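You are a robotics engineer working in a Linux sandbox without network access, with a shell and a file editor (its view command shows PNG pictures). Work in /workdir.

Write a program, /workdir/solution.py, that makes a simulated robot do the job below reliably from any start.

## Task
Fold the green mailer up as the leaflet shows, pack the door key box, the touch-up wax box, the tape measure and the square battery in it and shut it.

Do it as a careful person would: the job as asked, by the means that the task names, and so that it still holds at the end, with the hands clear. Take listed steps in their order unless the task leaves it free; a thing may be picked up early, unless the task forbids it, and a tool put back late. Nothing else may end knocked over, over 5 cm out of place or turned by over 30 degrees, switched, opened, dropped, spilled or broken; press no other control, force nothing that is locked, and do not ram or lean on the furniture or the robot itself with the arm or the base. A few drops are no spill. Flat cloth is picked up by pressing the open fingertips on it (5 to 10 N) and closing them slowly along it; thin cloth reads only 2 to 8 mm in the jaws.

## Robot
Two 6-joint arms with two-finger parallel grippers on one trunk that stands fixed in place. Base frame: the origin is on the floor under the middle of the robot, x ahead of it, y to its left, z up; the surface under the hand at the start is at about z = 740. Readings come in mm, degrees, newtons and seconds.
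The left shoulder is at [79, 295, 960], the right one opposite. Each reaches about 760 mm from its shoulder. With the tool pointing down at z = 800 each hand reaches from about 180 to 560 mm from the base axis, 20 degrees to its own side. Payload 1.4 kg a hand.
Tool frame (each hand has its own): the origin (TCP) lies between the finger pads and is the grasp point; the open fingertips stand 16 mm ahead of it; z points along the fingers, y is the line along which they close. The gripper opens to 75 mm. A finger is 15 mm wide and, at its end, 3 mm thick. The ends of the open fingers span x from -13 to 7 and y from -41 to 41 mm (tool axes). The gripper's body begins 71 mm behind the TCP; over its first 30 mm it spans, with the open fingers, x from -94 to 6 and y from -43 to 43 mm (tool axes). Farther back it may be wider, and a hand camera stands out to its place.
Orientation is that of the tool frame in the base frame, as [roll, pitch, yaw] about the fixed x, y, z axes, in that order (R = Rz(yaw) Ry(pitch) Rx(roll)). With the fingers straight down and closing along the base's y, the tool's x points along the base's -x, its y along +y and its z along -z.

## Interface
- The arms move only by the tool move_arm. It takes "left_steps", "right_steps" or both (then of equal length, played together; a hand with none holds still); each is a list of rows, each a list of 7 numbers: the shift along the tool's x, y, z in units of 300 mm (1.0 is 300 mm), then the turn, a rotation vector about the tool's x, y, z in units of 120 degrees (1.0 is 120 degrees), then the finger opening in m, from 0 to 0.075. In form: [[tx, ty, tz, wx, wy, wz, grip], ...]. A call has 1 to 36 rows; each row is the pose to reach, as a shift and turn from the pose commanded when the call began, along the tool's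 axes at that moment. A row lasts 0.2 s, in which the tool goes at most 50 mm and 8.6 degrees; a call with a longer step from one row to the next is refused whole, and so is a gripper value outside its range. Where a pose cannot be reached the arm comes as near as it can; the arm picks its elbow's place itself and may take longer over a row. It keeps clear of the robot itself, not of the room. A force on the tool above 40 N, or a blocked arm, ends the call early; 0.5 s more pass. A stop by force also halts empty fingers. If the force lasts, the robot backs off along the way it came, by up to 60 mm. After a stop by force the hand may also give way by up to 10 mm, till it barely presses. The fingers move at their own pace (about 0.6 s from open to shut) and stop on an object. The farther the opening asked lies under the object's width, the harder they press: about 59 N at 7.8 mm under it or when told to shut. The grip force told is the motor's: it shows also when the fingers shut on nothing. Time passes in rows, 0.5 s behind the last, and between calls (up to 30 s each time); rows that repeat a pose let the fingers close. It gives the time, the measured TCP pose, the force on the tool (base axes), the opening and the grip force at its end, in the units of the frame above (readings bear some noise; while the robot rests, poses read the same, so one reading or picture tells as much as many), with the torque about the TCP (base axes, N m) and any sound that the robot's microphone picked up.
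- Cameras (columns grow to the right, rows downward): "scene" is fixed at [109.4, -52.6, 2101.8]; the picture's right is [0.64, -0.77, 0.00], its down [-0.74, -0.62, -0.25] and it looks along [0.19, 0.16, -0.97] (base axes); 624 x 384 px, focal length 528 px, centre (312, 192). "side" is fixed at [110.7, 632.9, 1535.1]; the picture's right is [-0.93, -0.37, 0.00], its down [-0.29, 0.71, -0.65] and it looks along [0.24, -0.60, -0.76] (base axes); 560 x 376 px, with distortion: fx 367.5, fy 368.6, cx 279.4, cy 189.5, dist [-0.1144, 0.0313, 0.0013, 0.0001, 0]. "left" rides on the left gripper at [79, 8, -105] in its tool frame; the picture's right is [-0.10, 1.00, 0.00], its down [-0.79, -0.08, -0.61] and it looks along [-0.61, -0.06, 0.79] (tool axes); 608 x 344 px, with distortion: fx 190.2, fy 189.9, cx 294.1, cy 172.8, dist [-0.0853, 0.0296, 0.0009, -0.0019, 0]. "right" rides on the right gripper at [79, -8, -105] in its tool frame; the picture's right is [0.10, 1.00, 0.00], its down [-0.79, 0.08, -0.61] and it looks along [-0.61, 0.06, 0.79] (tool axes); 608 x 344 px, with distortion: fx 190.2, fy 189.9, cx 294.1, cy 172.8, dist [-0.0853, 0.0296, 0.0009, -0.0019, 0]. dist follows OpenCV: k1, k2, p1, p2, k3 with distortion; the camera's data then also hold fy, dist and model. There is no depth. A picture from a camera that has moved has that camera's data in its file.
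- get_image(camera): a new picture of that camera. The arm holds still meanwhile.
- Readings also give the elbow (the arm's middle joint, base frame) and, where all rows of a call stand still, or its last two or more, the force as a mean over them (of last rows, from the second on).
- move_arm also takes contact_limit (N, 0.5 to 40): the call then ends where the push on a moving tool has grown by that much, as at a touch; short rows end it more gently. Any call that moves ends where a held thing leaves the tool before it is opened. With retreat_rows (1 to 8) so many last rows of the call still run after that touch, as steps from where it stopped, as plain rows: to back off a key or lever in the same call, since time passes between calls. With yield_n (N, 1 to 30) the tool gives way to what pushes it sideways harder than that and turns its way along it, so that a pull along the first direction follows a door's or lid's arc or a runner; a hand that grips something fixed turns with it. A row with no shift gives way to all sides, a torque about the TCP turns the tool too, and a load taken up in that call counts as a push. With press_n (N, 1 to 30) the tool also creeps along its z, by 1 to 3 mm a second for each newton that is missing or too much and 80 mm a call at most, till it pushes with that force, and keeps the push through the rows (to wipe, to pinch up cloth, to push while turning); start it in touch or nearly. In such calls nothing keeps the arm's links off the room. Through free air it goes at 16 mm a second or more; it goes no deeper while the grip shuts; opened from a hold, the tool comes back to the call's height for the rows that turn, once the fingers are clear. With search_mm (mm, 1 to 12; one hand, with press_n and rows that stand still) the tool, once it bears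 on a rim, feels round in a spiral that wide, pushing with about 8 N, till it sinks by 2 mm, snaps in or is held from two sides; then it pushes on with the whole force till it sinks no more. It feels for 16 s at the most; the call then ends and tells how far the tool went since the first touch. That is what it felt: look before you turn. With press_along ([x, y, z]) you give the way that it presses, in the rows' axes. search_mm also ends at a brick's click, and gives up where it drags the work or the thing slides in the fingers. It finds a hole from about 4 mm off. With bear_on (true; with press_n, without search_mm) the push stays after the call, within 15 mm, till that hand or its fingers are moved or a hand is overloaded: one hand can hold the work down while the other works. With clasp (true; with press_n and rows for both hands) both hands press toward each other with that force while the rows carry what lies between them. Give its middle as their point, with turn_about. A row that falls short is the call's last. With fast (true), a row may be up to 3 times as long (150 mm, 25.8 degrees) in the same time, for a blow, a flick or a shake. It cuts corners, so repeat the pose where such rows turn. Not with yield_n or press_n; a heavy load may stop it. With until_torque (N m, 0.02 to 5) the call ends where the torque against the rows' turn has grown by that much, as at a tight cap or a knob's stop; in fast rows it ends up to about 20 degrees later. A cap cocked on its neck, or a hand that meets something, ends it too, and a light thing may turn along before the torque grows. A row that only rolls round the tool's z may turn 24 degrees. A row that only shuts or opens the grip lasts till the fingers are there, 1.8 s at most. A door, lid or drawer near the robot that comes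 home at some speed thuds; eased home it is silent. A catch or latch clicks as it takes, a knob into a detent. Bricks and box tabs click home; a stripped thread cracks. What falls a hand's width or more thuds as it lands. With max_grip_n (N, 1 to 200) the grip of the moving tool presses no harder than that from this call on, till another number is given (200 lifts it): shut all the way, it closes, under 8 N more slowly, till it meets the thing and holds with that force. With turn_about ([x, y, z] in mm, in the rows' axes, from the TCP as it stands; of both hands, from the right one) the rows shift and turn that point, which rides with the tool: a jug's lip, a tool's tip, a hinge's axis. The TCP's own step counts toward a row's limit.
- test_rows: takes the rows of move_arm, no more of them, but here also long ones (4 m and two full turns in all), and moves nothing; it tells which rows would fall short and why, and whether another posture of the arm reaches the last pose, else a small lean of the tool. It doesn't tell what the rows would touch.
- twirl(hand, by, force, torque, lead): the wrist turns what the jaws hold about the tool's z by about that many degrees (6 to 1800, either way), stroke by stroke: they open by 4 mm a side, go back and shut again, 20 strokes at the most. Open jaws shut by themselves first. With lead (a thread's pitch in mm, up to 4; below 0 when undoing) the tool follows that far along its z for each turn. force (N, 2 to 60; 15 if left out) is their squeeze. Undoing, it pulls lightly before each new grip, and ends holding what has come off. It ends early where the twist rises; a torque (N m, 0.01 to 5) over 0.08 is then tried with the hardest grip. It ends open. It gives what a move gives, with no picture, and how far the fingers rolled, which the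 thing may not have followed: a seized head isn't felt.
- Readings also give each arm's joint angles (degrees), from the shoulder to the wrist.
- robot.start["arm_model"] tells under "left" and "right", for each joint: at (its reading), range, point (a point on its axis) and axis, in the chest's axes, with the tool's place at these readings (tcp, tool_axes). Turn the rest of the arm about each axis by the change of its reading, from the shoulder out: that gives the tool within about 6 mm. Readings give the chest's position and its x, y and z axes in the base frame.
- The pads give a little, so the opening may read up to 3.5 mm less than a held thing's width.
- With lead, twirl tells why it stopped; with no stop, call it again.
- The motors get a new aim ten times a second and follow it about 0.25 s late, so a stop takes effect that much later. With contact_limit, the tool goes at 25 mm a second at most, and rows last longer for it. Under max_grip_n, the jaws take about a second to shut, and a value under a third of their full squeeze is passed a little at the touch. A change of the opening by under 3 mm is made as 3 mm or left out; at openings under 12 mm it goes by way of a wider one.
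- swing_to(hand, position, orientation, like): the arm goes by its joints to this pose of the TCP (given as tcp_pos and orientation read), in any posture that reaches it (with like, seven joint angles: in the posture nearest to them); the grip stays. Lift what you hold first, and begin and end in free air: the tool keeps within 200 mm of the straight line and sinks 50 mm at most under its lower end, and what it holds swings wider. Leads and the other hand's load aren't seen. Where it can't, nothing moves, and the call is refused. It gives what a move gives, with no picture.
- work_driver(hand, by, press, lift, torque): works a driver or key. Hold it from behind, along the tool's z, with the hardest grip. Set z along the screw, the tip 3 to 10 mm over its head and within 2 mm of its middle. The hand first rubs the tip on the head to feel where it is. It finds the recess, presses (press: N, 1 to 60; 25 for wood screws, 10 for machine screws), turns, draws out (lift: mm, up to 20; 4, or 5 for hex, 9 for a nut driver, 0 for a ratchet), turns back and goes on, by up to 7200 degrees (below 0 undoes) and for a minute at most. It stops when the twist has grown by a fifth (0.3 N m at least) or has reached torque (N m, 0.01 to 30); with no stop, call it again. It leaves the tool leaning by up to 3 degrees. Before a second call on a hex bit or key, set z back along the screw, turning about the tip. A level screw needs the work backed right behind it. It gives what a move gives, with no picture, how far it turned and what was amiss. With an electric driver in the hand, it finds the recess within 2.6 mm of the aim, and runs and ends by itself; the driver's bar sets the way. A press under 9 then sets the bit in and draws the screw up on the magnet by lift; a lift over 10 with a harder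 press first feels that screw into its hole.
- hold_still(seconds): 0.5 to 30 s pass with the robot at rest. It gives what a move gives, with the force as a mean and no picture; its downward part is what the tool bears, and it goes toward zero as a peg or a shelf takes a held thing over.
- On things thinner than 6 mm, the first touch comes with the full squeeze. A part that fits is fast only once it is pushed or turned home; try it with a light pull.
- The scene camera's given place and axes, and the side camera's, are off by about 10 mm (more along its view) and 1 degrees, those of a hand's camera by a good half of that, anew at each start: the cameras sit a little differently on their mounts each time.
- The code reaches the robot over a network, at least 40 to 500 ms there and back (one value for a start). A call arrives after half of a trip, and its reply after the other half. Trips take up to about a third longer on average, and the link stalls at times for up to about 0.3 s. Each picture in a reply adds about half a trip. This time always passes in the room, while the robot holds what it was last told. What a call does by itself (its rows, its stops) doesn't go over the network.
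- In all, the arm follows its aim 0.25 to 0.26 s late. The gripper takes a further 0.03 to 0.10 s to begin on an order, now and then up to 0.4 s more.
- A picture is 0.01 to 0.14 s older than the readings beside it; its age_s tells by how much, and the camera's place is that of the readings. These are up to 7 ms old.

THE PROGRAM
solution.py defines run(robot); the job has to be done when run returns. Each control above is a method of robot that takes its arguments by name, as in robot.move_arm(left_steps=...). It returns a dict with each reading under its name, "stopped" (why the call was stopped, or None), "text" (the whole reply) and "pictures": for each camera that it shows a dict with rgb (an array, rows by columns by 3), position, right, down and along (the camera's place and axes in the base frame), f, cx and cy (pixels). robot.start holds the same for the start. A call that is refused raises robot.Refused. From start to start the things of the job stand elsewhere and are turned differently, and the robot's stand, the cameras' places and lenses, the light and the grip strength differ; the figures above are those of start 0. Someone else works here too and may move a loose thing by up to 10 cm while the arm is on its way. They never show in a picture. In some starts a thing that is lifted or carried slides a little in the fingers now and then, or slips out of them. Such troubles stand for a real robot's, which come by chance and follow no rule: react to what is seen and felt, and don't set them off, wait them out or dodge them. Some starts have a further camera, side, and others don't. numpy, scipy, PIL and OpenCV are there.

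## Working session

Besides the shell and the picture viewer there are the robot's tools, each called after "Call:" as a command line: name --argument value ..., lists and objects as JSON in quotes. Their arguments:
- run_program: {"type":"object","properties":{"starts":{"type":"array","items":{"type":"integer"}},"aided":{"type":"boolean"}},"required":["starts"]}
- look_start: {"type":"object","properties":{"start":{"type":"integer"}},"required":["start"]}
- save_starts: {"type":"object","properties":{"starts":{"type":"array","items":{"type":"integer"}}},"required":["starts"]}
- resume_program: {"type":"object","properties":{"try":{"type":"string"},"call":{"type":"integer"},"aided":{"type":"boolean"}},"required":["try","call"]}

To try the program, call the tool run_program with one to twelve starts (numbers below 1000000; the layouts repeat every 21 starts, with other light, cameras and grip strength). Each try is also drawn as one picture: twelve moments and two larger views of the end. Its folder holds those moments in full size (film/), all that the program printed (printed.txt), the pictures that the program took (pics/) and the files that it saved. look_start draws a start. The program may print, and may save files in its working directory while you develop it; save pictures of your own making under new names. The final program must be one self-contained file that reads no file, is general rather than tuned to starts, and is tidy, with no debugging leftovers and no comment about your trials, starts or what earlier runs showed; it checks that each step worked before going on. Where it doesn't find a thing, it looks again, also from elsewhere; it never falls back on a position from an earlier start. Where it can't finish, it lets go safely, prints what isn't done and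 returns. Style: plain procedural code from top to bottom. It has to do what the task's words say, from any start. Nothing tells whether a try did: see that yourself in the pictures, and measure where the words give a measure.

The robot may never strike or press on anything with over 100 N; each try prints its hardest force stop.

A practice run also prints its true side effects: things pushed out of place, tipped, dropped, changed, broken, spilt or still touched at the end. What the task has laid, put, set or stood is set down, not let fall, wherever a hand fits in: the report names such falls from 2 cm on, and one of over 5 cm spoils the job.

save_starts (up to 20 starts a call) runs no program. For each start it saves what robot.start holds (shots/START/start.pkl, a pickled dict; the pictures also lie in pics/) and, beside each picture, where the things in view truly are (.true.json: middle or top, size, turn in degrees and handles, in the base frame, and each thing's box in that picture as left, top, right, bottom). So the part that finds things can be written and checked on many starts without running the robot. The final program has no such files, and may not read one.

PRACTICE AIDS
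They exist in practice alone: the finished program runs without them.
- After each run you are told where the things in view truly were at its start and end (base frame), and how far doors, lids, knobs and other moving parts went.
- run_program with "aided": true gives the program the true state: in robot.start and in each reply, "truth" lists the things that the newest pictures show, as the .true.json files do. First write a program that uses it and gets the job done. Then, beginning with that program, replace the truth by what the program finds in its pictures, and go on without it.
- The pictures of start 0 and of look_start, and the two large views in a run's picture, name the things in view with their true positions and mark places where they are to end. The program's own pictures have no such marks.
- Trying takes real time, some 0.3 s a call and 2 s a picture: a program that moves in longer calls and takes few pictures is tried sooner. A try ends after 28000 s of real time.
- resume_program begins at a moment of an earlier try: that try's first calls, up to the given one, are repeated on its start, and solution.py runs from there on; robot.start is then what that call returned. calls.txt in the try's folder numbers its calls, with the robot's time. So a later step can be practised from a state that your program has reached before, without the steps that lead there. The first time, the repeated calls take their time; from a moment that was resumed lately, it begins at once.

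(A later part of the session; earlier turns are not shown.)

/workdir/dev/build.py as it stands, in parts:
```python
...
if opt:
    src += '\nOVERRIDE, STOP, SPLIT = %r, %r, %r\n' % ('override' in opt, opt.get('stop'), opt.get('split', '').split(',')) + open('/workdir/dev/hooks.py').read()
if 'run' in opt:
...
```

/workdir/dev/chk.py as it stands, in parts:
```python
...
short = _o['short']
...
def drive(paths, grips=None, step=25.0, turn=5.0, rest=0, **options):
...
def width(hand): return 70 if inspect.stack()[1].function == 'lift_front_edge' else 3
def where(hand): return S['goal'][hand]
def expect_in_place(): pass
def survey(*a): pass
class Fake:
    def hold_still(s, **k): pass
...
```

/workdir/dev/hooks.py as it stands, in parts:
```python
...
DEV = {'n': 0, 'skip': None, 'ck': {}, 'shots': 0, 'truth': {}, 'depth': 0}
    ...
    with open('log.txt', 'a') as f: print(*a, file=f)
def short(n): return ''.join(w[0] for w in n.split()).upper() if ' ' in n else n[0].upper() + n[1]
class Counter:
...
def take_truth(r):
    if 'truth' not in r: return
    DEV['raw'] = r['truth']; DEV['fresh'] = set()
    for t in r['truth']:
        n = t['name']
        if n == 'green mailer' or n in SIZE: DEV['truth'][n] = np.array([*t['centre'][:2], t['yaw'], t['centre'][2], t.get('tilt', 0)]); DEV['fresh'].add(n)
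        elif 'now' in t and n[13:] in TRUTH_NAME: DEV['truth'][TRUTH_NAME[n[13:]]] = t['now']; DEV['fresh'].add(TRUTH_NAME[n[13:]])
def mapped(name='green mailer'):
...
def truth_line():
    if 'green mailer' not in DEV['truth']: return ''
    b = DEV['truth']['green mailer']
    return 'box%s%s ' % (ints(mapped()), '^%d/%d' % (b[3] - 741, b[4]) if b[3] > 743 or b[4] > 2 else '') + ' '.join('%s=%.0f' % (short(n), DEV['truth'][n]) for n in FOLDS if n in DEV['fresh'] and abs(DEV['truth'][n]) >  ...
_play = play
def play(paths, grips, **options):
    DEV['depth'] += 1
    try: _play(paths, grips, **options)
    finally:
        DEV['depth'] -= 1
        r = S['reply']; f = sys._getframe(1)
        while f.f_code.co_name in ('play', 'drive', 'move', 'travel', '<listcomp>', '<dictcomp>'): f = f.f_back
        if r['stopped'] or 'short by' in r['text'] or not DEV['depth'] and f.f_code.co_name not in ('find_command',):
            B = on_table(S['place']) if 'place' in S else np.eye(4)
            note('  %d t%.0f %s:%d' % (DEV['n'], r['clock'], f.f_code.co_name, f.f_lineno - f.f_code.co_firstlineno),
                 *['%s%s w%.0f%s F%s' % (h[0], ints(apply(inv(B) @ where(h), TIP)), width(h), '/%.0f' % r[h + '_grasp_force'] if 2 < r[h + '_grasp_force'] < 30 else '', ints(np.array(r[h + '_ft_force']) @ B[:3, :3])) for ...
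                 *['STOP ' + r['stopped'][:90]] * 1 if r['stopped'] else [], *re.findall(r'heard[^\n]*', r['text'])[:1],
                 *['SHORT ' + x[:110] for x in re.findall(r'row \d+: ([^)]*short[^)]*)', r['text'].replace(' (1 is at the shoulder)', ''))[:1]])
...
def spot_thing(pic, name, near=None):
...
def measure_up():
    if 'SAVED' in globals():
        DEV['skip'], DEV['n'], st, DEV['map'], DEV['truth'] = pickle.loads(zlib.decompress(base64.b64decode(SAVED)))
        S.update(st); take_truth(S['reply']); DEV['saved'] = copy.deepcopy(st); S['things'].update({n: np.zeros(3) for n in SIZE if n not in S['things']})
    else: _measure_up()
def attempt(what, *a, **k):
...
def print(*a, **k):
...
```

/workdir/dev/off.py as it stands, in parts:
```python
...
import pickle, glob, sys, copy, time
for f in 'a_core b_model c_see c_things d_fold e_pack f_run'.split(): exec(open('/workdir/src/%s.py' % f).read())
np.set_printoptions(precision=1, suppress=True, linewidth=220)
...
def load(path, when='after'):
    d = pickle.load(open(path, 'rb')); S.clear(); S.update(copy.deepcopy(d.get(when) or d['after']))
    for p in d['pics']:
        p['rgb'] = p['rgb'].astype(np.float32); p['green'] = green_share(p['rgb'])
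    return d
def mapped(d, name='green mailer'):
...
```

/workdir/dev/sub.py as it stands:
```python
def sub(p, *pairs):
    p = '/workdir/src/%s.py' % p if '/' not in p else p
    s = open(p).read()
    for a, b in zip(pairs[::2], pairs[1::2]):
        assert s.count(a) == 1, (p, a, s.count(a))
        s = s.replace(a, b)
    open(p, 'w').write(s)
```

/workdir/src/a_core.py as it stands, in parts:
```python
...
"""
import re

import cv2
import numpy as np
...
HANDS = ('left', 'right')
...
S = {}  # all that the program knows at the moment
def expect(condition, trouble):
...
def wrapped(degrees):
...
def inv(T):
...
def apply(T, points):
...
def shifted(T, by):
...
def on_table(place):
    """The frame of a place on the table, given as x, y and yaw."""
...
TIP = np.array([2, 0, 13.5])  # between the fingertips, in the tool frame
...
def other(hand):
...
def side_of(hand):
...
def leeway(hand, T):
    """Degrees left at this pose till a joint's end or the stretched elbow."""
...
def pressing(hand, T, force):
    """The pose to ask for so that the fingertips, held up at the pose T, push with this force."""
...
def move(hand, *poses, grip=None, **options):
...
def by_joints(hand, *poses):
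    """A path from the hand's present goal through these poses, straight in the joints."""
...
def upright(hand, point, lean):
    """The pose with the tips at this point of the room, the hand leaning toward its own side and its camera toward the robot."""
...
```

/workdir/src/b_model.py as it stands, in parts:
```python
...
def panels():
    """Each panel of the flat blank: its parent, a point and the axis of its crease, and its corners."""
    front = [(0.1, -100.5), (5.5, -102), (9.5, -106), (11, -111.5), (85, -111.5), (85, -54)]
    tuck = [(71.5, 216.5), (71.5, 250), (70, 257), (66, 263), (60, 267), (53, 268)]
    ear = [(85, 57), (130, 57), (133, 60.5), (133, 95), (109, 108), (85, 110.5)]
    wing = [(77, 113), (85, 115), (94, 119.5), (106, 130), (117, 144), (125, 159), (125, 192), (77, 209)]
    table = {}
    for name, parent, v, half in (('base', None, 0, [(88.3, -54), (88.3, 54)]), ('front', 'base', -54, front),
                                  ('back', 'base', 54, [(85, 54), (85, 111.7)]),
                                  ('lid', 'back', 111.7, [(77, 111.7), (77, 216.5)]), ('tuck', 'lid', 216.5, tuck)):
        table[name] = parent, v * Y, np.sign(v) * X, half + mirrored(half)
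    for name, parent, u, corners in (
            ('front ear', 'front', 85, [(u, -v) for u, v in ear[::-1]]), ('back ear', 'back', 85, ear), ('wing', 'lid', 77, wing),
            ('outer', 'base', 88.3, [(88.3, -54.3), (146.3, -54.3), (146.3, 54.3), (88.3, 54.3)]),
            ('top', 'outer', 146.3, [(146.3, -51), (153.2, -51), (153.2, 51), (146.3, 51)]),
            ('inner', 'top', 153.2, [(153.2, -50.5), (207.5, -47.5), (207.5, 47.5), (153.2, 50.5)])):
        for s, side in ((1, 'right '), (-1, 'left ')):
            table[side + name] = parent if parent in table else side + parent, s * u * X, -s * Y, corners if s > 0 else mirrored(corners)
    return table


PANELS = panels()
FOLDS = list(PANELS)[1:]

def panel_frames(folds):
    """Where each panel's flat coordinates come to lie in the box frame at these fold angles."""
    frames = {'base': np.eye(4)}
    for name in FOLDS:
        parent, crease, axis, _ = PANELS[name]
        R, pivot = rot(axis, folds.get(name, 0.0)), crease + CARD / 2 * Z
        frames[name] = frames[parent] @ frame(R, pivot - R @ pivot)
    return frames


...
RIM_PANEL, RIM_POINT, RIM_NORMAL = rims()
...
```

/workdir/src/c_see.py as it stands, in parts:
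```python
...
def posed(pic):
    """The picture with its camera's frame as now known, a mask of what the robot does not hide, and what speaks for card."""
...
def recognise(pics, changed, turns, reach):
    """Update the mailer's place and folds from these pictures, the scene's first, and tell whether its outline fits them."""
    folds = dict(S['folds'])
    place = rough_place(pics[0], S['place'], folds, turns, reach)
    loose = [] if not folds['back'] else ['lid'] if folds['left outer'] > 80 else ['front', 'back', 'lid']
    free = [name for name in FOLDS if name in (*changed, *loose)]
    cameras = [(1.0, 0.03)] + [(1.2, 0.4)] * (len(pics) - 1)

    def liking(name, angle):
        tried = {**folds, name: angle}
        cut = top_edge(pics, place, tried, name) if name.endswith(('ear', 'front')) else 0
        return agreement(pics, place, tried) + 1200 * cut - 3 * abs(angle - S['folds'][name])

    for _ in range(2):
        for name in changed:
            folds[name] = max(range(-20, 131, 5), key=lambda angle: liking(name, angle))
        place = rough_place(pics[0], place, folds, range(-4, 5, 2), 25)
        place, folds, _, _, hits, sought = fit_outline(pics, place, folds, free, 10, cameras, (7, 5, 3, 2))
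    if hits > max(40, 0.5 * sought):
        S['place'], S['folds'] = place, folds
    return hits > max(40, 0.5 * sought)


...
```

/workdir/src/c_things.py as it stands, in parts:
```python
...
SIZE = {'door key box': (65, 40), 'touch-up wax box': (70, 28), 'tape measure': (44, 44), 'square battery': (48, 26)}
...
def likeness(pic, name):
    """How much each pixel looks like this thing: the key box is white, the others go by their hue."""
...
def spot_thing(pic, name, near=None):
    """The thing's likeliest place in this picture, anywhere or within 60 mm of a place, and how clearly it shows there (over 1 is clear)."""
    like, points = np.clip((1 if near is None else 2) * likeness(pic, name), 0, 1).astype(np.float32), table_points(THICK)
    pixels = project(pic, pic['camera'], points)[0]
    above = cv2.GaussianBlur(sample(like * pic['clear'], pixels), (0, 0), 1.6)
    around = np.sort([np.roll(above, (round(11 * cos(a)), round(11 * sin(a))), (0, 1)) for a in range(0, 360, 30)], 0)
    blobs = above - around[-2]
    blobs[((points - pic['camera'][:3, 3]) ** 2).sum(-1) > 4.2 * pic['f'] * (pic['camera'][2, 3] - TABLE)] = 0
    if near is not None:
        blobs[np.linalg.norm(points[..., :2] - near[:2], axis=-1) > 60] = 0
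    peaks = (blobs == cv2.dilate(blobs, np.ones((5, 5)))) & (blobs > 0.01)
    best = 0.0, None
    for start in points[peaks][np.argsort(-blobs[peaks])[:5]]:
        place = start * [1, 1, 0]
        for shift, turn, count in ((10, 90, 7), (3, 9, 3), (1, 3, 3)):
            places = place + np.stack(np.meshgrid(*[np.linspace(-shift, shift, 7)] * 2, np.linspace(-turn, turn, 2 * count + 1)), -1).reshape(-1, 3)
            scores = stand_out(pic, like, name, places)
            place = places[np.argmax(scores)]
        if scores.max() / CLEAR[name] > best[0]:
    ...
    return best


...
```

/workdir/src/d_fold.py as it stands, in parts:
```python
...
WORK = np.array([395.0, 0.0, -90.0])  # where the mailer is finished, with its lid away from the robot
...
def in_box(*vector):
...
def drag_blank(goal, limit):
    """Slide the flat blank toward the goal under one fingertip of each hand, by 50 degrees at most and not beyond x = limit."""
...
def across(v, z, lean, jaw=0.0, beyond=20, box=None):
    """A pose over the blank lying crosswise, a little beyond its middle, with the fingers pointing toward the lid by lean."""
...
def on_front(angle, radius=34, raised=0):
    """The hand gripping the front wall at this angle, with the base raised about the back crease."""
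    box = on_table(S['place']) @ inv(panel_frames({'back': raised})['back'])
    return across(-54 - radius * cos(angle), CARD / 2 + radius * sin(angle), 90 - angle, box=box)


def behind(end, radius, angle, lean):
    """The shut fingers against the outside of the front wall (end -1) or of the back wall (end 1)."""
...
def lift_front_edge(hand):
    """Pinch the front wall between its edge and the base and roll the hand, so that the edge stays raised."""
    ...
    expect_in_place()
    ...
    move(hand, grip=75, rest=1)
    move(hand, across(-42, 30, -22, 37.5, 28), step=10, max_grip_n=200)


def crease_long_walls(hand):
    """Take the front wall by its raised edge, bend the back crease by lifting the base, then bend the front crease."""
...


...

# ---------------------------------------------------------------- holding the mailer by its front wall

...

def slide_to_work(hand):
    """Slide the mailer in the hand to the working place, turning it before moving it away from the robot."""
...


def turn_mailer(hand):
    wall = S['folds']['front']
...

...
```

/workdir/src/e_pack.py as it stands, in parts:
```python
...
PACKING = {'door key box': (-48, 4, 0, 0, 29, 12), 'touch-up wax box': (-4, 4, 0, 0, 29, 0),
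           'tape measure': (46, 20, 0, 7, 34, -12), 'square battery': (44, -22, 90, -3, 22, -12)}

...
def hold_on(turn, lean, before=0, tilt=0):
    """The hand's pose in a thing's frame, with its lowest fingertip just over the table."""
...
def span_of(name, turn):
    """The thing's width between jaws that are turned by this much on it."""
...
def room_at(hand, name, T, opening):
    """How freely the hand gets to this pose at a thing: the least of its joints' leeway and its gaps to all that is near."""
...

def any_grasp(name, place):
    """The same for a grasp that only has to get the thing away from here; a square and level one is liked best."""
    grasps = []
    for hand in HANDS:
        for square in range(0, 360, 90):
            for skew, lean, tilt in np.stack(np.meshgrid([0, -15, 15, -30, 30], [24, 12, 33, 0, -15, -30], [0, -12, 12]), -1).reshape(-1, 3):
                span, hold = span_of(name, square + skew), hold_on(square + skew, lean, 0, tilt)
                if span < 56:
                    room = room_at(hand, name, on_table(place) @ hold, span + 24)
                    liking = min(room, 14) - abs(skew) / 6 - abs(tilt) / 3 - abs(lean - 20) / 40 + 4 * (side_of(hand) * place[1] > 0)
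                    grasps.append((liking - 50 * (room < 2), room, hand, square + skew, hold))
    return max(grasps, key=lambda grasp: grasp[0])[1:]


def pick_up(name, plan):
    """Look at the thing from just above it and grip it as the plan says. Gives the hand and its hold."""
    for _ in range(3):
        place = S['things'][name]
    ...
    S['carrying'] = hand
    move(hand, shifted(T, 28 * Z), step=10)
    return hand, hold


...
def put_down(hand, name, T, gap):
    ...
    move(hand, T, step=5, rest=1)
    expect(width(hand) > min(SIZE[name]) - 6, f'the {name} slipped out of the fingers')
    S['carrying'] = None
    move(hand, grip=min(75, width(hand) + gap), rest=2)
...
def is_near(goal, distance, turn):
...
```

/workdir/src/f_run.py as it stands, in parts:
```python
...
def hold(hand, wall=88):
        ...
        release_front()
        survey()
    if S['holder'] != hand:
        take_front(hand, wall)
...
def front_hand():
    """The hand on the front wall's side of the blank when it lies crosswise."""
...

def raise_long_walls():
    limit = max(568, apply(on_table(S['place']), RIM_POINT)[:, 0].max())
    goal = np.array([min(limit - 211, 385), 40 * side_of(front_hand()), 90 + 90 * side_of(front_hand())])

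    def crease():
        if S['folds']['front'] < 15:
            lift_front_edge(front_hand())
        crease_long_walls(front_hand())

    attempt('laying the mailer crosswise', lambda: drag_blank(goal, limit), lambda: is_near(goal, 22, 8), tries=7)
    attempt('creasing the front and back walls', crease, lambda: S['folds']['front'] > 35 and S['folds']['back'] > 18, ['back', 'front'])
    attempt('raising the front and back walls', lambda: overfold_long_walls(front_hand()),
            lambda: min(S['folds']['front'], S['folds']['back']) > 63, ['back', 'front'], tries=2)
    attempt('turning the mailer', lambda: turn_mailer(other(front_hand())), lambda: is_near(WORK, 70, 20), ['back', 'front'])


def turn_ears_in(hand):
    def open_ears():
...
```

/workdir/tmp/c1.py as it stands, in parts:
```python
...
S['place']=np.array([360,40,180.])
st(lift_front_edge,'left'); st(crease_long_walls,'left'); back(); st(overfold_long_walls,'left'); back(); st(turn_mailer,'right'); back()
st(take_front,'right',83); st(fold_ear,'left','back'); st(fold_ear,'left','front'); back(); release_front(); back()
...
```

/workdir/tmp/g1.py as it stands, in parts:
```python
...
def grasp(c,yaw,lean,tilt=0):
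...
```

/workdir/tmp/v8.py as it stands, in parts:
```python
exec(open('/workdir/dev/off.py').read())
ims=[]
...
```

View /workdir/tmp/m.png

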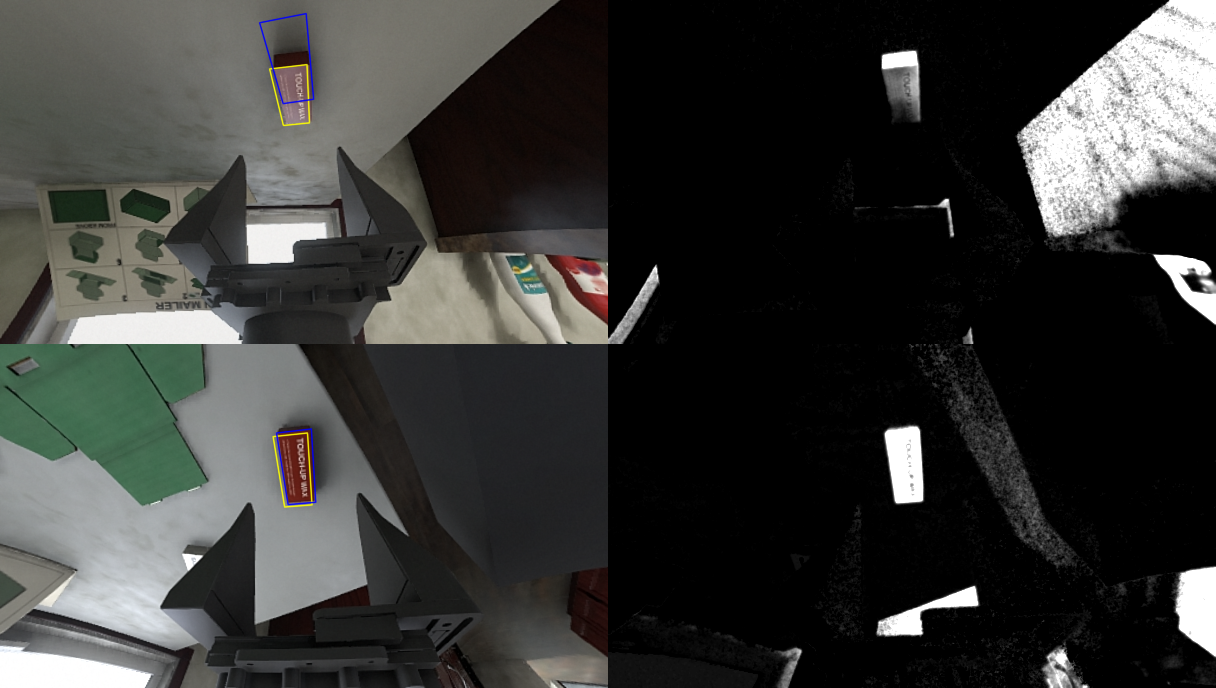

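```bash
cd /workdir; cat > tmp/e.py <<'EOF'
exec(open('dev/sub.py').read())
sub('c_things',"np.clip((1 if near is None else 2) * likeness(pic, name), 0, 1)","np.clip((1 if near is None else GAIN) * likeness(pic, name), 0, 1)",
"""    for start in points[peaks][np.argsort(-blobs[peaks])[:5]]:
        place = start * [1, 1, 0]
""","""    for place in [*points[peaks][np.argsort(-blobs[peaks])[:5]] * [1, 1, 0], *[near] * (near is not None)]:
""")
EOF
python3 tmp/e.py; cat > tmp/s3.py <<'EOF'
exec(open('/workdir/dev/off.py').read())
def err(n,p,t):
    if p is None or t is None: return 'None'
    per=90 if n=='tape measure' else 180
    return '%.0f/%.0f'%(np.linalg.norm(p[:2]-t[:2]),(p[2]-t[2]+per/2)%per-per/2)
for pat in sys.argv[1:]:
  for f in sorted(glob.glob('runs/'+pat)):
    d=load(f); pic=posed(d['pics'][-1]); n=d['name']; out=[]
    for GAIN in (2,3.5,6):
        c,p=spot_thing(pic,n,d['near']); out.append('%.1f %s |'%(c,err(n,p,mapped(d,n))))
    print(f[5:-4],n[:6],*out)
EOF
python3 tmp/s3.py '048*/spot*'
cat > tmp/c6.py <<'EOF'
exec(open('/workdir/dev/off.py').read())
d=load('runs/048_start20/'+sorted(x.split('/')[-1] for x in glob.glob('runs/048_start20/survey*'))[-1]); name='square battery'
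for dx in (6,0,-4):
  place=np.array([181.7+dx,-115.3,63.3]); out=[]
  for hand in HANDS:
    for square in range(0,360,90):
      for skew,lean,tilt,before in np.stack(np.meshgrid([0,-15,15,-30,30],[24,12,33,0,-15,-30],[0,-12,12],[0,-12,12]),-1).reshape(-1,4):
        span,hold=span_of(name,square+skew),hold_on(square+skew,lean,before,tilt)
        if span<56: out.append((round(room_at(hand,name,on_table(place)@hold,span+24),1),hand,square+int(skew),int(lean),int(tilt),int(before),round(leeway(hand,on_table(place)@hold),1)))
  out.sort(reverse=True); print(dx,out[:3],[o for o in out if o[5]==0][:3])
EOF
python3 tmp/c6.py
```

```text
048_start0/spot_0048 touch- 3.9 4/0 | 3.9 4/-1 | 3.7 4/-1 |
048_start0/spot_0072 tape m 3.8 1/0 | 3.7 1/0 | 3.4 1/0 |
048_start0/spot_0088 square 6.1 4/1 | 5.4 4/1 | 4.3 1/1 |
048_start11/spot_0039 square 5.8 6/2 | 6.0 4/1 | 6.3 4/1 |
048_start11/spot_0041 square 5.2 8/1 | 5.6 4/-0 | 6.1 4/-0 |
048_start11/spot_0057 tape m 3.8 1/1 | 4.0 1/1 | 3.9 1/1 |
048_start11/spot_0280 door k 2.2 4/1 | 2.0 4/1 | 1.9 4/1 |
048_start11/spot_0300 touch- 2.8 4/-1 | 3.8 3/0 | 3.8 4/-1 |
048_start11/spot_0320 tape m 3.5 8/2 | 3.9 7/1 | 3.9 7/1 |
048_start11/spot_0340 square 6.1 5/1 | 6.8 5/1 | 7.2 5/2 |
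048_start15/spot_0057 tape m 3.8 2/-0 | 3.8 2/-1 | 3.7 2/2 |
048_start15/spot_0073 square 4.7 9/-2 | 5.9 8/1 | 5.6 8/1 |
048_start15/spot_0089 door k 2.4 2/-1 | 2.4 2/-2 | 2.4 2/-2 |
048_start15/spot_0105 touch- 2.4 3/-2 | 3.1 4/-2 | 3.7 4/-3 |
048_start15/spot_0107 touch- 1.3 3/1 | 1.8 3/1 | 2.2 3/1 |
048_start15/spot_0109 touch- 4.0 2/0 | 4.3 3/0 | 4.3 2/-1 |
048_start15/spot_0450 door k 2.3 3/-1 | 2.2 3/-1 | 2.1 3/0 |
048_start15/spot_0486 touch- 1.4 5/5 | 2.0 3/1 | 2.7 4/0 |
048_start15/spot_0499 touch- 1.3 5/5 | 1.9 4/1 | 2.5 4/1 |
048_start15/spot_0512 touch- 1.2 5/5 | 1.8 13/1 | 2.4 4/1 |
048_start15/spot_0525 touch- 1.2 5/5 | 1.8 3/1 | 2.4 3/1 |
048_start15/spot_0538 touch- 1.1 5/5 | 1.5 5/4 | 2.2 12/0 |
048_start20/spot_0044 tape m 3.6 4/0 | 3.8 4/0 | 3.8 4/0 |
048_start7/spot_0044 door k 2.1 5/0 | 1.9 5/-1 | 1.7 5/0 |
048_start7/spot_0060 square 4.8 7/0 | 5.0 4/1 | 5.2 4/-3 |
048_start7/spot_0076 tape m 2.8 4/0 | 3.5 3/0 | 3.7 3/0 |
048_start7/spot_0078 tape m 3.6 1/-1 | 3.7 1/-2 | 3.6 1/-2 |
048_start7/spot_0080 tape m 2.7 4/2 | 3.4 4/2 | 3.7 4/2 |
048_start7/spot_0096 tape m 3.8 2/1 | 4.1 2/-0 | 4.1 2/-0 |
048_start7/spot_0112 touch- 3.6 3/-0 | 3.8 3/-0 | 3.5 3/-1 |
048_start8/spot_0052 tape m 3.5 3/-1 | 3.3 3/0 | 2.8 4/1 |
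048_start8/spot_0068 touch- 3.8 2/0 | 3.4 2/0 | 3.0 2/1 |
6 [(np.float64(17.6), 'right', 285, -30, -12, -12, np.float64(34.1)), (np.float64(17.2), 'right', 285, -30, 12, -12, np.float64(50.8)), (np.float64(17.2), 'right', 285, -30, 0, -12, np.float64(44.4))] [(np.float64(5.9), 'right', 285, -30, -12, 0, np.float64(35.7)), (np.float64(5.9), 'left', 285, -30, -12, 0, np.float64(17.6)), (np.float64(5.5), 'right', 285, -30, 0, 0, np.float64(46.3))]
0 [(np.float64(11.6), 'right', 285, -30, -12, -12, np.float64(35.0)), (np.float64(11.2), 'right', 285, -30, 12, -12, np.float64(49.3)), (np.float64(11.2), 'right', 285, -30, 0, -12, np.float64(45.4))] [(np.float64(-0.1), 'right', 285, -30, -12, 0, np.float64(36.7)), (np.float64(-0.1), 'left', 285, -30, -12, 0, np.float64(19.1)), (np.float64(-0.1), 'left', 150, -15, -12, 0, np.float64(6.9))]
-4 [(np.float64(7.6), 'right', 285, -30, -12, -12, np.float64(35.6)), (np.float64(7.6), 'left', 285, -30, -12, -12, np.float64(16.5)), (np.float64(7.2), 'right', 285, -30, 12, -12, np.float64(48.2))] [(np.float64(-0.5), 'left', -15, 12, 12, 0, np.float64(-0.5)), (np.float64(-0.7), 'left', -30, 33, 0, 0, np.float64(-0.7)), (np.float64(-1.1), 'left', -15, 0, -12, 0, np.float64(-1.1))]
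```

```bash
cd /workdir; cat > tmp/e.py <<'EOF'
exec(open('dev/sub.py').read())
sub('c_things',"(1 if near is None else GAIN)","(1 if near is None else 4)")
sub('b_model',"""    table = {}
    for name, parent, v, half in (('base', None, 0, [(88.3, -54), (88.3, 54)]), ('front', 'base', -54, front),
                                  ('back', 'base', 54, [(85, 54), (85, 111.7)]),
""","""    table = {'base': ('table', 54 * Y, -X, [(88.3, -54), (88.3, 54), (-88.3, 54), (-88.3, -54)])}
    for name, parent, v, half in (('front', 'base', -54, front), ('back', 'base', 54, [(85, 54), (85, 111.7)]),
""",
'''"""Each panel of the flat blank: its parent, a point and the axis of its crease, and its corners."""''',
'''"""Each panel of the flat blank: its parent, a point and the axis of its crease, and its corners. The base can tip backward."""''',
"FOLDS = list(PANELS)[1:]","FOLDS = list(PANELS)",
"""    frames = {'base': np.eye(4)}
""","""    frames = {}
""","frames[name] = frames[parent] @","frames[name] = frames.get(parent, np.eye(4)) @")
sub('c_see',"""    if hits > max(40, 0.5 * sought):
        S['place'], S['folds'] = place, folds
""","""    if hits > max(40, 0.5 * sought):
        S['place'], S['folds'] = place, dict(folds, base=folds['base'] * (folds['base'] > 5))
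""")
s=open('src/d_fold.py').read()
a=s.index('def crease_long_walls'); b=s.index('# ---------------------------------------------------------------- holding the mailer by')
s=s[:a]+'''def slide_mailer(hand, goal):
    """Slide the mailer in the hand to this place, turning it before moving it away from the robot."""
    start, held = S['place'], inv(on_table(S['place'])) @ S['goal'][hand]
    way = np.r_[goal[:2] - start[:2], wrapped(goal[2] - start[2])]
    places = [start + way * [share ** 2, share, share] for share in np.linspace(0, 1, 7)]
    move(hand, *[shifted(on_table(place) @ held, 2 * Z) for place in places], step=12, turn=3.5, rest=1)
    S['place'] = goal.copy()


def crease_long_walls(hand, goal):
    """Take the front wall by its raised edge, bend the back crease by lifting the base, then bend the front crease."""
    back, wall, tipped = other(hand), S['folds']['front'], S['folds']['base']
    if wall + 3 * tipped < 30:
        way = [across(-150, 40, 60, -17), across(-126, 4, 60, -17), across(-88, 4, 60, -17)]
    else:
        way = [on_front(wall, radius, tipped) for radius in (110, 80, 34)]
    drive({hand: by_joints(hand, shifted(way[0], 30 * Z), way[0]), back: by_joints(back, across(130, 100, -30))}, {hand: 34, back: 0}, 42, 7.5)
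    expect_in_place()
    move(hand, *way[1:], step=6, rest=1)
    move(hand, on_front(max(30 - tipped, wall), raised=tipped), grip=0, rest=3)
    expect(width(hand) > 1.2, 'the fingers did not get under the front wall')
    slide_mailer(hand, goal)
    drive({hand: [on_front(30)], back: [across(100, 60, -30), across(85, 25, -30)]})
    move(back, across(85, 1, -30), pressing(back, across(85, 0, -30), -14 * Z), step=5)
    move(hand, *[on_front(30 - a / 4, raised=a) for a in range(10, 71, 10)], rest=2)
    move(back, across(85, 1, -30), across(85, 15, -30), step=8)
    drive({hand: [on_front(30 - a / 4, raised=a) for a in (60, 45, 30, 15, 0)],
           back: [across(100, 50, -30), across(130, 100, -30), across(140, 140, -30)]})
    move(hand, *[on_front(a) for a in (45, 60, 75, 90, 105, 118, 100, 85, 70, 60)])
    move(hand, grip=30, rest=1)
    move(hand, on_front(60, 90))
    S['folds'].update(base=0, front=55, back=30)


def fingertip(hand):
    return apply(inv(on_table(S['place'])) @ where(hand), TIP)


def bend_over(hand, end, course):
    """Push a long wall over with the shut fingers. The course gives its angle, their lean and their push inward and downward."""
    path = [pressing(hand, behind(end, 46, angle, lean), in_box(0, -end * inward, -down)) for angle, lean, inward, down in course]
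    move(hand, *path, step=6, rest=3)
    _, v, z = fingertip(hand)
    expect(z > 14 and -42 < end * v - 54 < -14, 'the fingers slid off the wall')
    return path


def overfold_long_walls(hand):
    """Press both long walls far over and hold them there, so that they spring back to upright."""
    back = other(hand)
    drive({hand: by_joints(hand, across(-125, 130, 12)), back: by_joints(back, across(60, 170, -25))}, dict.fromkeys(HANDS, 0), 42, 7.5)
    expect_in_place()
    move(back, across(36, 110, -25), across(24, 18 + 0.6 * S['folds']['base'], -25))
    move(back, across(24, 1, -25), pressing(back, across(24, 0, -25), -14 * Z), step=5)
    move(hand, across(-125, 30, 12), across(-90, 34, 12))
    front = bend_over(hand, -1, ((75, 14, 2, 0), (92, 20, 3.5, 0), (115, 35, 4.2, 2.5), (138, 50, 3, 6)))
    held = fingertip(hand)
    move(back, across(24, 1, -25), across(24, 20, -25), step=8)
    S['place'] = S['place'] + in_box(0, fingertip(hand)[1] - held[1], 0)
    move(back, across(80, 120, -25), across(220, 190, -40), across(300, 130, -55), across(290, 40, -60), across(210, 35, -60))
    move(back, *[behind(1, *p) for p in ((150, 28, 60), (150, 45, 60), (145, 62, 60), (100, 70, 60), (65, 75, 60), (48, 82, 55))], step=12)
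    rear = bend_over(back, 1, ((90, 50, 3, 0.5), (115, 40, 4.3, 3.5), (140, 25, 3, 7.5)))
    S['reply'] = S['robot'].hold_still(seconds=25)
    move(back, *rear[::-1], behind(1, 45, 70, 55), across(130, 60, -55), step=10)
    move(hand, *front[::-1], across(-125, 60, 12), step=10)
    drive({hand: [across(-140, 150, 20)], back: [across(210, 120, -45)]})
    S['folds'].update(base=0, front=82, back=82)


'''+s[b:]
a=s.index('def slide_to_work'); b=s.index('def turn_mailer')
s=s[:a]+s[b:]
s=s.replace('slide_to_work(hand)','slide_mailer(hand, WORK)')
open('src/d_fold.py','w').write(s)
sub('d_fold',"box = on_table(S['place']) @ inv(panel_frames({'back': raised})['back'])","box = on_table(S['place']) @ panel_frames({'base': raised})['base']",
"""    move(hand, across(-42, 30, -22, 37.5, 28), step=10, max_grip_n=200)
""","""    move(hand, across(-42, 30, -22, 37.5, 28), step=10, max_grip_n=200)
    S['folds']['front'] += 7
""")
s=open('src/f_run.py').read()
a=s.index('def raise_long_walls'); b=s.index('def turn_ears_in')
s=s[:a]+'''def raise_long_walls():
    hand, walls = front_hand(), ['base', 'back', 'front']
    limit = max(580, apply(on_table(S['place']), RIM_POINT)[:, 0].max())
    goal = np.array([379, 40 * side_of(hand), 90 + 90 * side_of(hand)], float)  # just between the robot and the leaflet

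    def lowest_wall():
        return min(S['folds']['front'], S['folds']['back'])

    attempt('laying the mailer crosswise', lambda: drag_blank(goal, limit), lambda: is_near(goal, 30, 11), tries=7)
    attempt("lifting the front wall's edge", lambda: lift_front_edge(hand), lambda: S['folds']['front'] > 11, ['front'], tries=5)
    attempt('creasing the front and back walls', lambda: crease_long_walls(hand, goal), lambda: lowest_wall() > 18, walls)
    attempt('raising the front and back walls', lambda: overfold_long_walls(hand), lambda: lowest_wall() > 68, walls)
    attempt('turning the mailer', lambda: turn_mailer(other(hand)), lambda: is_near(WORK, 70, 20), ['back', 'front'])


'''+s[b:]
open('src/f_run.py','w').write(s)
s=open('src/e_pack.py').read()
a=s.index('def any_grasp'); b=s.index('def pick_up')
s=s[:a]+'''def any_grasp(name, place):
    """The same for a grasp that only has to get the thing away from here; a square, level and central one is liked best."""
    grasps = []
    for before in (0, -12, 12):
        for hand, square, skew, lean, tilt in product(HANDS, range(0, 360, 90), (0, -15, 15, -30, 30), (24, 12, 33, 0, -15, -30), (0, -12, 12)):
            span, hold = span_of(name, square + skew), hold_on(square + skew, lean, before, tilt)
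            if span < 56:
                room = room_at(hand, name, on_table(place) @ hold, span + 24)
                oddness = abs(skew) / 6 + abs(tilt) / 3 + abs(before) / 4 + abs(lean - 20) / 40 + 4 * (side_of(hand) * place[1] < 0)
                grasps.append((min(room, 14) - oddness - 50 * (room < 2), room, hand, square + skew, hold))
        best = max(grasps, key=lambda grasp: grasp[0])[1:]
        if best[0] > 6:
            break
    return best


'''+s[b:]
open('src/e_pack.py','w').write(s)
sub('e_pack',"""    move(hand, shifted(T, 28 * Z), step=10)
    return""","""    move(hand, shifted(T, 28 * Z), step=10)
    expect_held(hand, name)
    return""","""    expect(width(hand) > min(SIZE[name]) - 6, f'the {name} slipped out of the fingers')
""","""    expect_held(hand, name)
""","def pick_up(","""def expect_held(hand, name):
    expect(width(hand) > min(SIZE[name]) - 6, f'the {name} slipped out of the fingers')


def pick_up(""","""    survey()
    expect(is_near(WORK""","""    expect_held(hand, name)
    survey()
    expect(is_near(WORK""")
sub('a_core',"import re\n","import re\nfrom itertools import product\n")
sub('/workdir/dev/hooks.py',"@ B[:3, :3])) for h in paths]","@ B[:3, :3])) for h in HANDS if h in paths or f.f_code.co_name in ('overfold_long_walls', 'bend_over')]",
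"""        elif 'now' in t""","""        if n == 'green mailer': DEV['truth']['base'] = t.get('tilt', 0); DEV['fresh'].add('base')
        elif 'now' in t""","def short(n): return","def short(n): return 'Tip' if n == 'base' else","for n in FOLDS if n in DEV['fresh'] and abs(DEV['truth'][n]) > 2.5)","for n in FOLDS[1:] if n in DEV['fresh'] and abs(DEV['truth'][n]) > 2.5)")
sub('/workdir/dev/off.py',"S.update(copy.deepcopy(d.get(when) or d['after']))","S.update(copy.deepcopy(d.get(when) or d['after'])); S['folds'].setdefault('base', 0.0)","def short(n): return","def short(n): return 'Tip' if n == 'base' else")
sub('/workdir/dev/hooks.py',"S.update(st); take_truth","st['folds'].setdefault('base', 0.0); S.update(st); take_truth")
EOF
python3 tmp/e.py; cat tmp/s1.py; sed -i "s/st(crease_long_walls,'left')/S['folds']['front']=16; st(crease_long_walls,'left',np.array([379,40,180.]))/" tmp/c1.py; cat dev/chk.py | sed -n 1,60p | cut -c1-220
```

```text
# re-run surveys offline
exec(open('/workdir/dev/off.py').read())
for pat in sys.argv[1:]:
  for f in sorted(glob.glob('runs/'+pat)):
    d=load(f,'before'); pics=list(map(posed,d['pics'][:3 if not S['holder'] else 2])); t0=time.time()
    if S['folds']['left outer']>80: S['folds'].update({n:90 for n in FOLDS if n.split()[-1] not in ('lid','tuck','wing')})
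    ok=recognise(pics,d['changed'],range(-24,25,4),130); tr=d['truth']
    print(f[5:].replace('survey_',''),ok,wrapped(S['place']-mapped(d)) if tr else S['place'],' '.join('%s=%.0f%s'%(short(n),S['folds'][n],'/%.0f'%tr[n] if n in d['fresh'] else '') for n in FOLDS if n in d['changed'] or n in('front','back','lid') and S['folds']['front']),'%.1f'%(time.time()-t0))
# offline checker: fake robot that follows the goal poses
import sys, inspect
for f in SRC.split(): exec(open('/workdir/src/%s.py' % f).read())
from scipy.spatial import cKDTree
np.set_printoptions(precision=0, suppress=True, linewidth=200)
_o = {}
for f in 'base cam model vis dbg act clear view'.split(): exec(open('/workdir/dev/%s.py' % f).read(), _o)
short = _o['short']
LEAF = [((646, 148), (546, -260)), ((578, 420), (578, -260))]; SKIP = ()
def leaf_gap(P):
    g = 1e9
    for a, b in LEAF:
        a, b = np.array(a, float), np.array(b, float); t = unit(np.r_[b - a, 0]); n = np.cross(Z, t); up = cos(28) * Z + sin(28) * n; m = np.cross(up, t)
        q = P - np.r_[a, 740]; s, h, d = q @ t, q @ up, q @ (cos(28) * n - sin(28) * Z)
        e = np.hypot(np.maximum(0, np.maximum(-s, s - np.linalg.norm(b - a))), np.maximum(0, h - 300))
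        g = min(g, np.where(e > 0, np.hypot(e, d), -d).min())
    return g
NEAR = 12; ROWS = []; QUIET = False; ITEMS_AT = []
def audit(tag, transit, seq):
    worst = {}
    def low(k, v): worst[k] = min(worst.get(k, 1e9), v)
    F = panel_frames(S['folds']); box = on_table(S['place'])
    for st, moving in seq:
        parts = {h: _o['hand_parts'](h, *st[h]) for h in HANDS}
        allp = {h: np.vstack(list(parts[h].values())) for h in HANDS}
        low('pair', cKDTree(allp['left'][::3]).query(allp['right'][::3])[0].min())
        for h in moving:
            T, w = st[h]; q = joints_for(h, T); H = h[0].upper()
            m = np.r_[np.minimum(q - LOWEST, HIGHEST - q), q[2] - 30]; low(H + ' J%d' % m.argmin(), m.min())
            low(H + ' slab', _o['body_gap'](_o['spheres'](h, T, w)[0])); [low('%s %s~leaf' % (H, k), leaf_gap(P)) for k, P in parts[h].items()]
            for k, P in parts[h].items():
                if k[0] != 'f': low('%s %s~table' % (H, k), P[:, 2].min() - TABLE)
                out = P[(np.abs(P[:, 1]) > 310) & (P[:, 0] > 290)]
                if len(out): low('%s %s~item' % (H, k), out[:, 2].min() - TABLE - 17)
                if transit:
                    for n in PANELS: low('%s %s~%s' % (H, k, short(n)), _o['panel_gap'](P[::2], box @ F[n], PANELS[n][3]))
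    lim = lambda k: 8 if ' J' in k else 20 if k == 'pair' else 15 if 'slab' in k or 'leaf' in k else 6 if 'table' in k or 'item' in k else NEAR
    bad = ['%s %.0f' % kv for kv in worst.items() if kv[1] < lim(kv[0]) and not any(k in kv[0] for k in SKIP)]
    if bad and not QUIET: print('  ', tag, '(%d rows):' % len(seq), ', '.join(bad))
def drive(paths, grips=None, step=25.0, turn=5.0, rest=0, **options):
    rows = in_rows(S['goal'], paths, grips or {}, step, turn); n = len(list(rows.values())[0])
    S['time'] = S.get('time', 0) + 0.2 * (n + rest) + 1.0
    st = [f for f in inspect.stack()[1:5] if f.function not in ('move', 'travel', 'drive')][0]
    seq = [({h: rows[h][i] if h in rows else (S['goal'][h], S['grip'][h]) for h in HANDS}, list(rows)) for i in sorted(set(range(0, n, 2)) | {n - 1})]
    if not QUIET: audit('%s:%d' % (st.function, st.lineno), step >= 40 or st.function in ALWAYS, seq)
    for h in rows: S['goal'][h], S['grip'][h] = rows[h][-1]
ALWAYS = ()
def width(hand): return 70 if inspect.stack()[1].function == 'lift_front_edge' else 3
def where(hand): return S['goal'][hand]
def expect_in_place(): pass
def survey(*a): pass
class Fake:
    def hold_still(s, **k): pass
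S.update(robot=Fake(), goal={h: lookout(h) for h in HANDS}, grip=dict.fromkeys(HANDS, 75), astray=set(), clicks=0, folds=dict.fromkeys(FOLDS, 0.0), holder=None, carrying=None)
def show(tag=''):
    _o['SHOTS'].append((tag, panel_frames(S['folds']), on_table(S['place']), {h: _o['hand_parts'](h, S['goal'][h], S['grip'][h]) for h in HANDS}))
render = _o['render']

def one(tag, h, T, w=0, panels=True):
    print(tag, joints_for(h, T)); audit('     ', panels, [({h: (T, w), other(h): (S['goal'][other(h)], S['grip'][other(h)])}, [h])])
```

```bash
cd /workdir; python3 tmp/c1.py 2>&1 | sed -n 1,22p | cut -c1-200; sed -i "s/ok=recognise(pics,d\['changed'\]/d['changed']=(('base',) if d['changed'][:2]==('back','front') else ())+d['changed']; ok=recognise(pics,d['changed']/" tmp/s1.py; python3 tmp/s1.py '048_start0/survey_01[5-9]*' '048_start8/survey_01[3-9]*' '048_start7/survey_02*' '048_start15/survey_02*' '048_start11/survey_01[0-3]*' | cut -c1-150
```

```text
lift_front_edge left
crease_long_walls left [379.  40. 180.]
overfold_long_walls left
Traceback (most recent call last):
  File "/workdir/tmp/c1.py", line 7, in <module>
    st(lift_front_edge,'left'); S['folds']['front']=16; st(crease_long_walls,'left',np.array([379,40,180.])); back(); st(overfold_long_walls,'left'); back(); st(turn_mailer,'right'); back()
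                                                                                                                      ~~^^^^^^^^^^^^^^^^^^^^^^^^^^^^
  File "/workdir/tmp/c1.py", line 4, in st
    print(f.__name__,*a); f(*a)
                          ~^^^^
  File "<string>", line 143, in overfold_long_walls
  File "<string>", line 125, in bend_over
  File "<string>", line 21, in expect
RuntimeError: the fingers slid off the wall
048_start0/0159.pkl True [-0.5  1.5  0. ] Tip=9 Fr=48/52 Ba=9/10 Li=0/-0 1.6
048_start0/0172.pkl True [-0.7  1.3  0.2] Tip=9 Fr=58/51 Ba=7/10 Li=2/0 1.7
048_start0/0185.pkl True [-1.9  0.9  0.2] Tip=12 Fr=53/51 Ba=9/10 Li=3/0 1.7
048_start8/0139.pkl True [-1.5  1.5  0.1] Tip=25 Fr=14/50 Ba=27 Li=3/5 1.8
048_start8/0155.pkl True [ 1.   0.4 -0.3] Tip=8 Fr=51/49 Ba=7 Li=6/5 1.9
048_start8/0168.pkl True [ 0.3 -0.4 -0.2] Tip=11 Fr=49/50 Ba=10 Li=6/5 1.8
048_start7/0205.pkl True [-1.1  1.6  0. ] Tip=-0 Fr=59/53 Ba=26/28 Li=1/0 1.9
048_start7/0222.pkl True [-1.1  5.7 -0.3] Tip=60 Fr=-17/54 Ba=59/27 Li=0/0 1.8
048_start7/0243.pkl True [-3.7 14.8 -0.5] Tip=42 Fr=77/74 Ba=41/41 Li=1/1 1.6
048_start15/0219.pkl True [ 0.1 -0.2 -0.1] Tip=0 Fr=7/8 Ba=0/-0 Li=0/0 1.4
048_start15/0243.pkl True [-1.2  1.6 -0.6] Tip=-0 Fr=59/52 Ba=25/26 Li=0/0 1.7
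048_start15/0260.pkl True [-1.9  5.3 -0.6] Tip=57 Fr=-16/55 Ba=54/26 Li=2/0 1.9
048_start15/0277.pkl True [-0.5  1.8 -1. ] Tip=0 Fr=84/81 Ba=75/79 Li=9/-0 1.8
048_start15/0290.pkl True [ 0.   0.1 -0.7] Tip=0 Fr=83 Ba=81 Li=-1 1.8
048_start15/0299.pkl True [-1.9 -0.3 -0.2] Fr=85/83 Ba=81/76 Li=-4/-0 0.6
048_start11/0106.pkl True [-1.6 -0.   0.3] Tip=-0 Fr=55/52 Ba=30/30 Li=0/0 1.9
048_start11/0123.pkl True [1.4 0.1 0.4] Tip=0 Fr=81/80 Ba=82/82 Li=0/-0 1.9
048_start11/0136.pkl True [ 2.4 -1.6 -0.5] Tip=0 Fr=79 Ba=84 Li=-3 1.9
```

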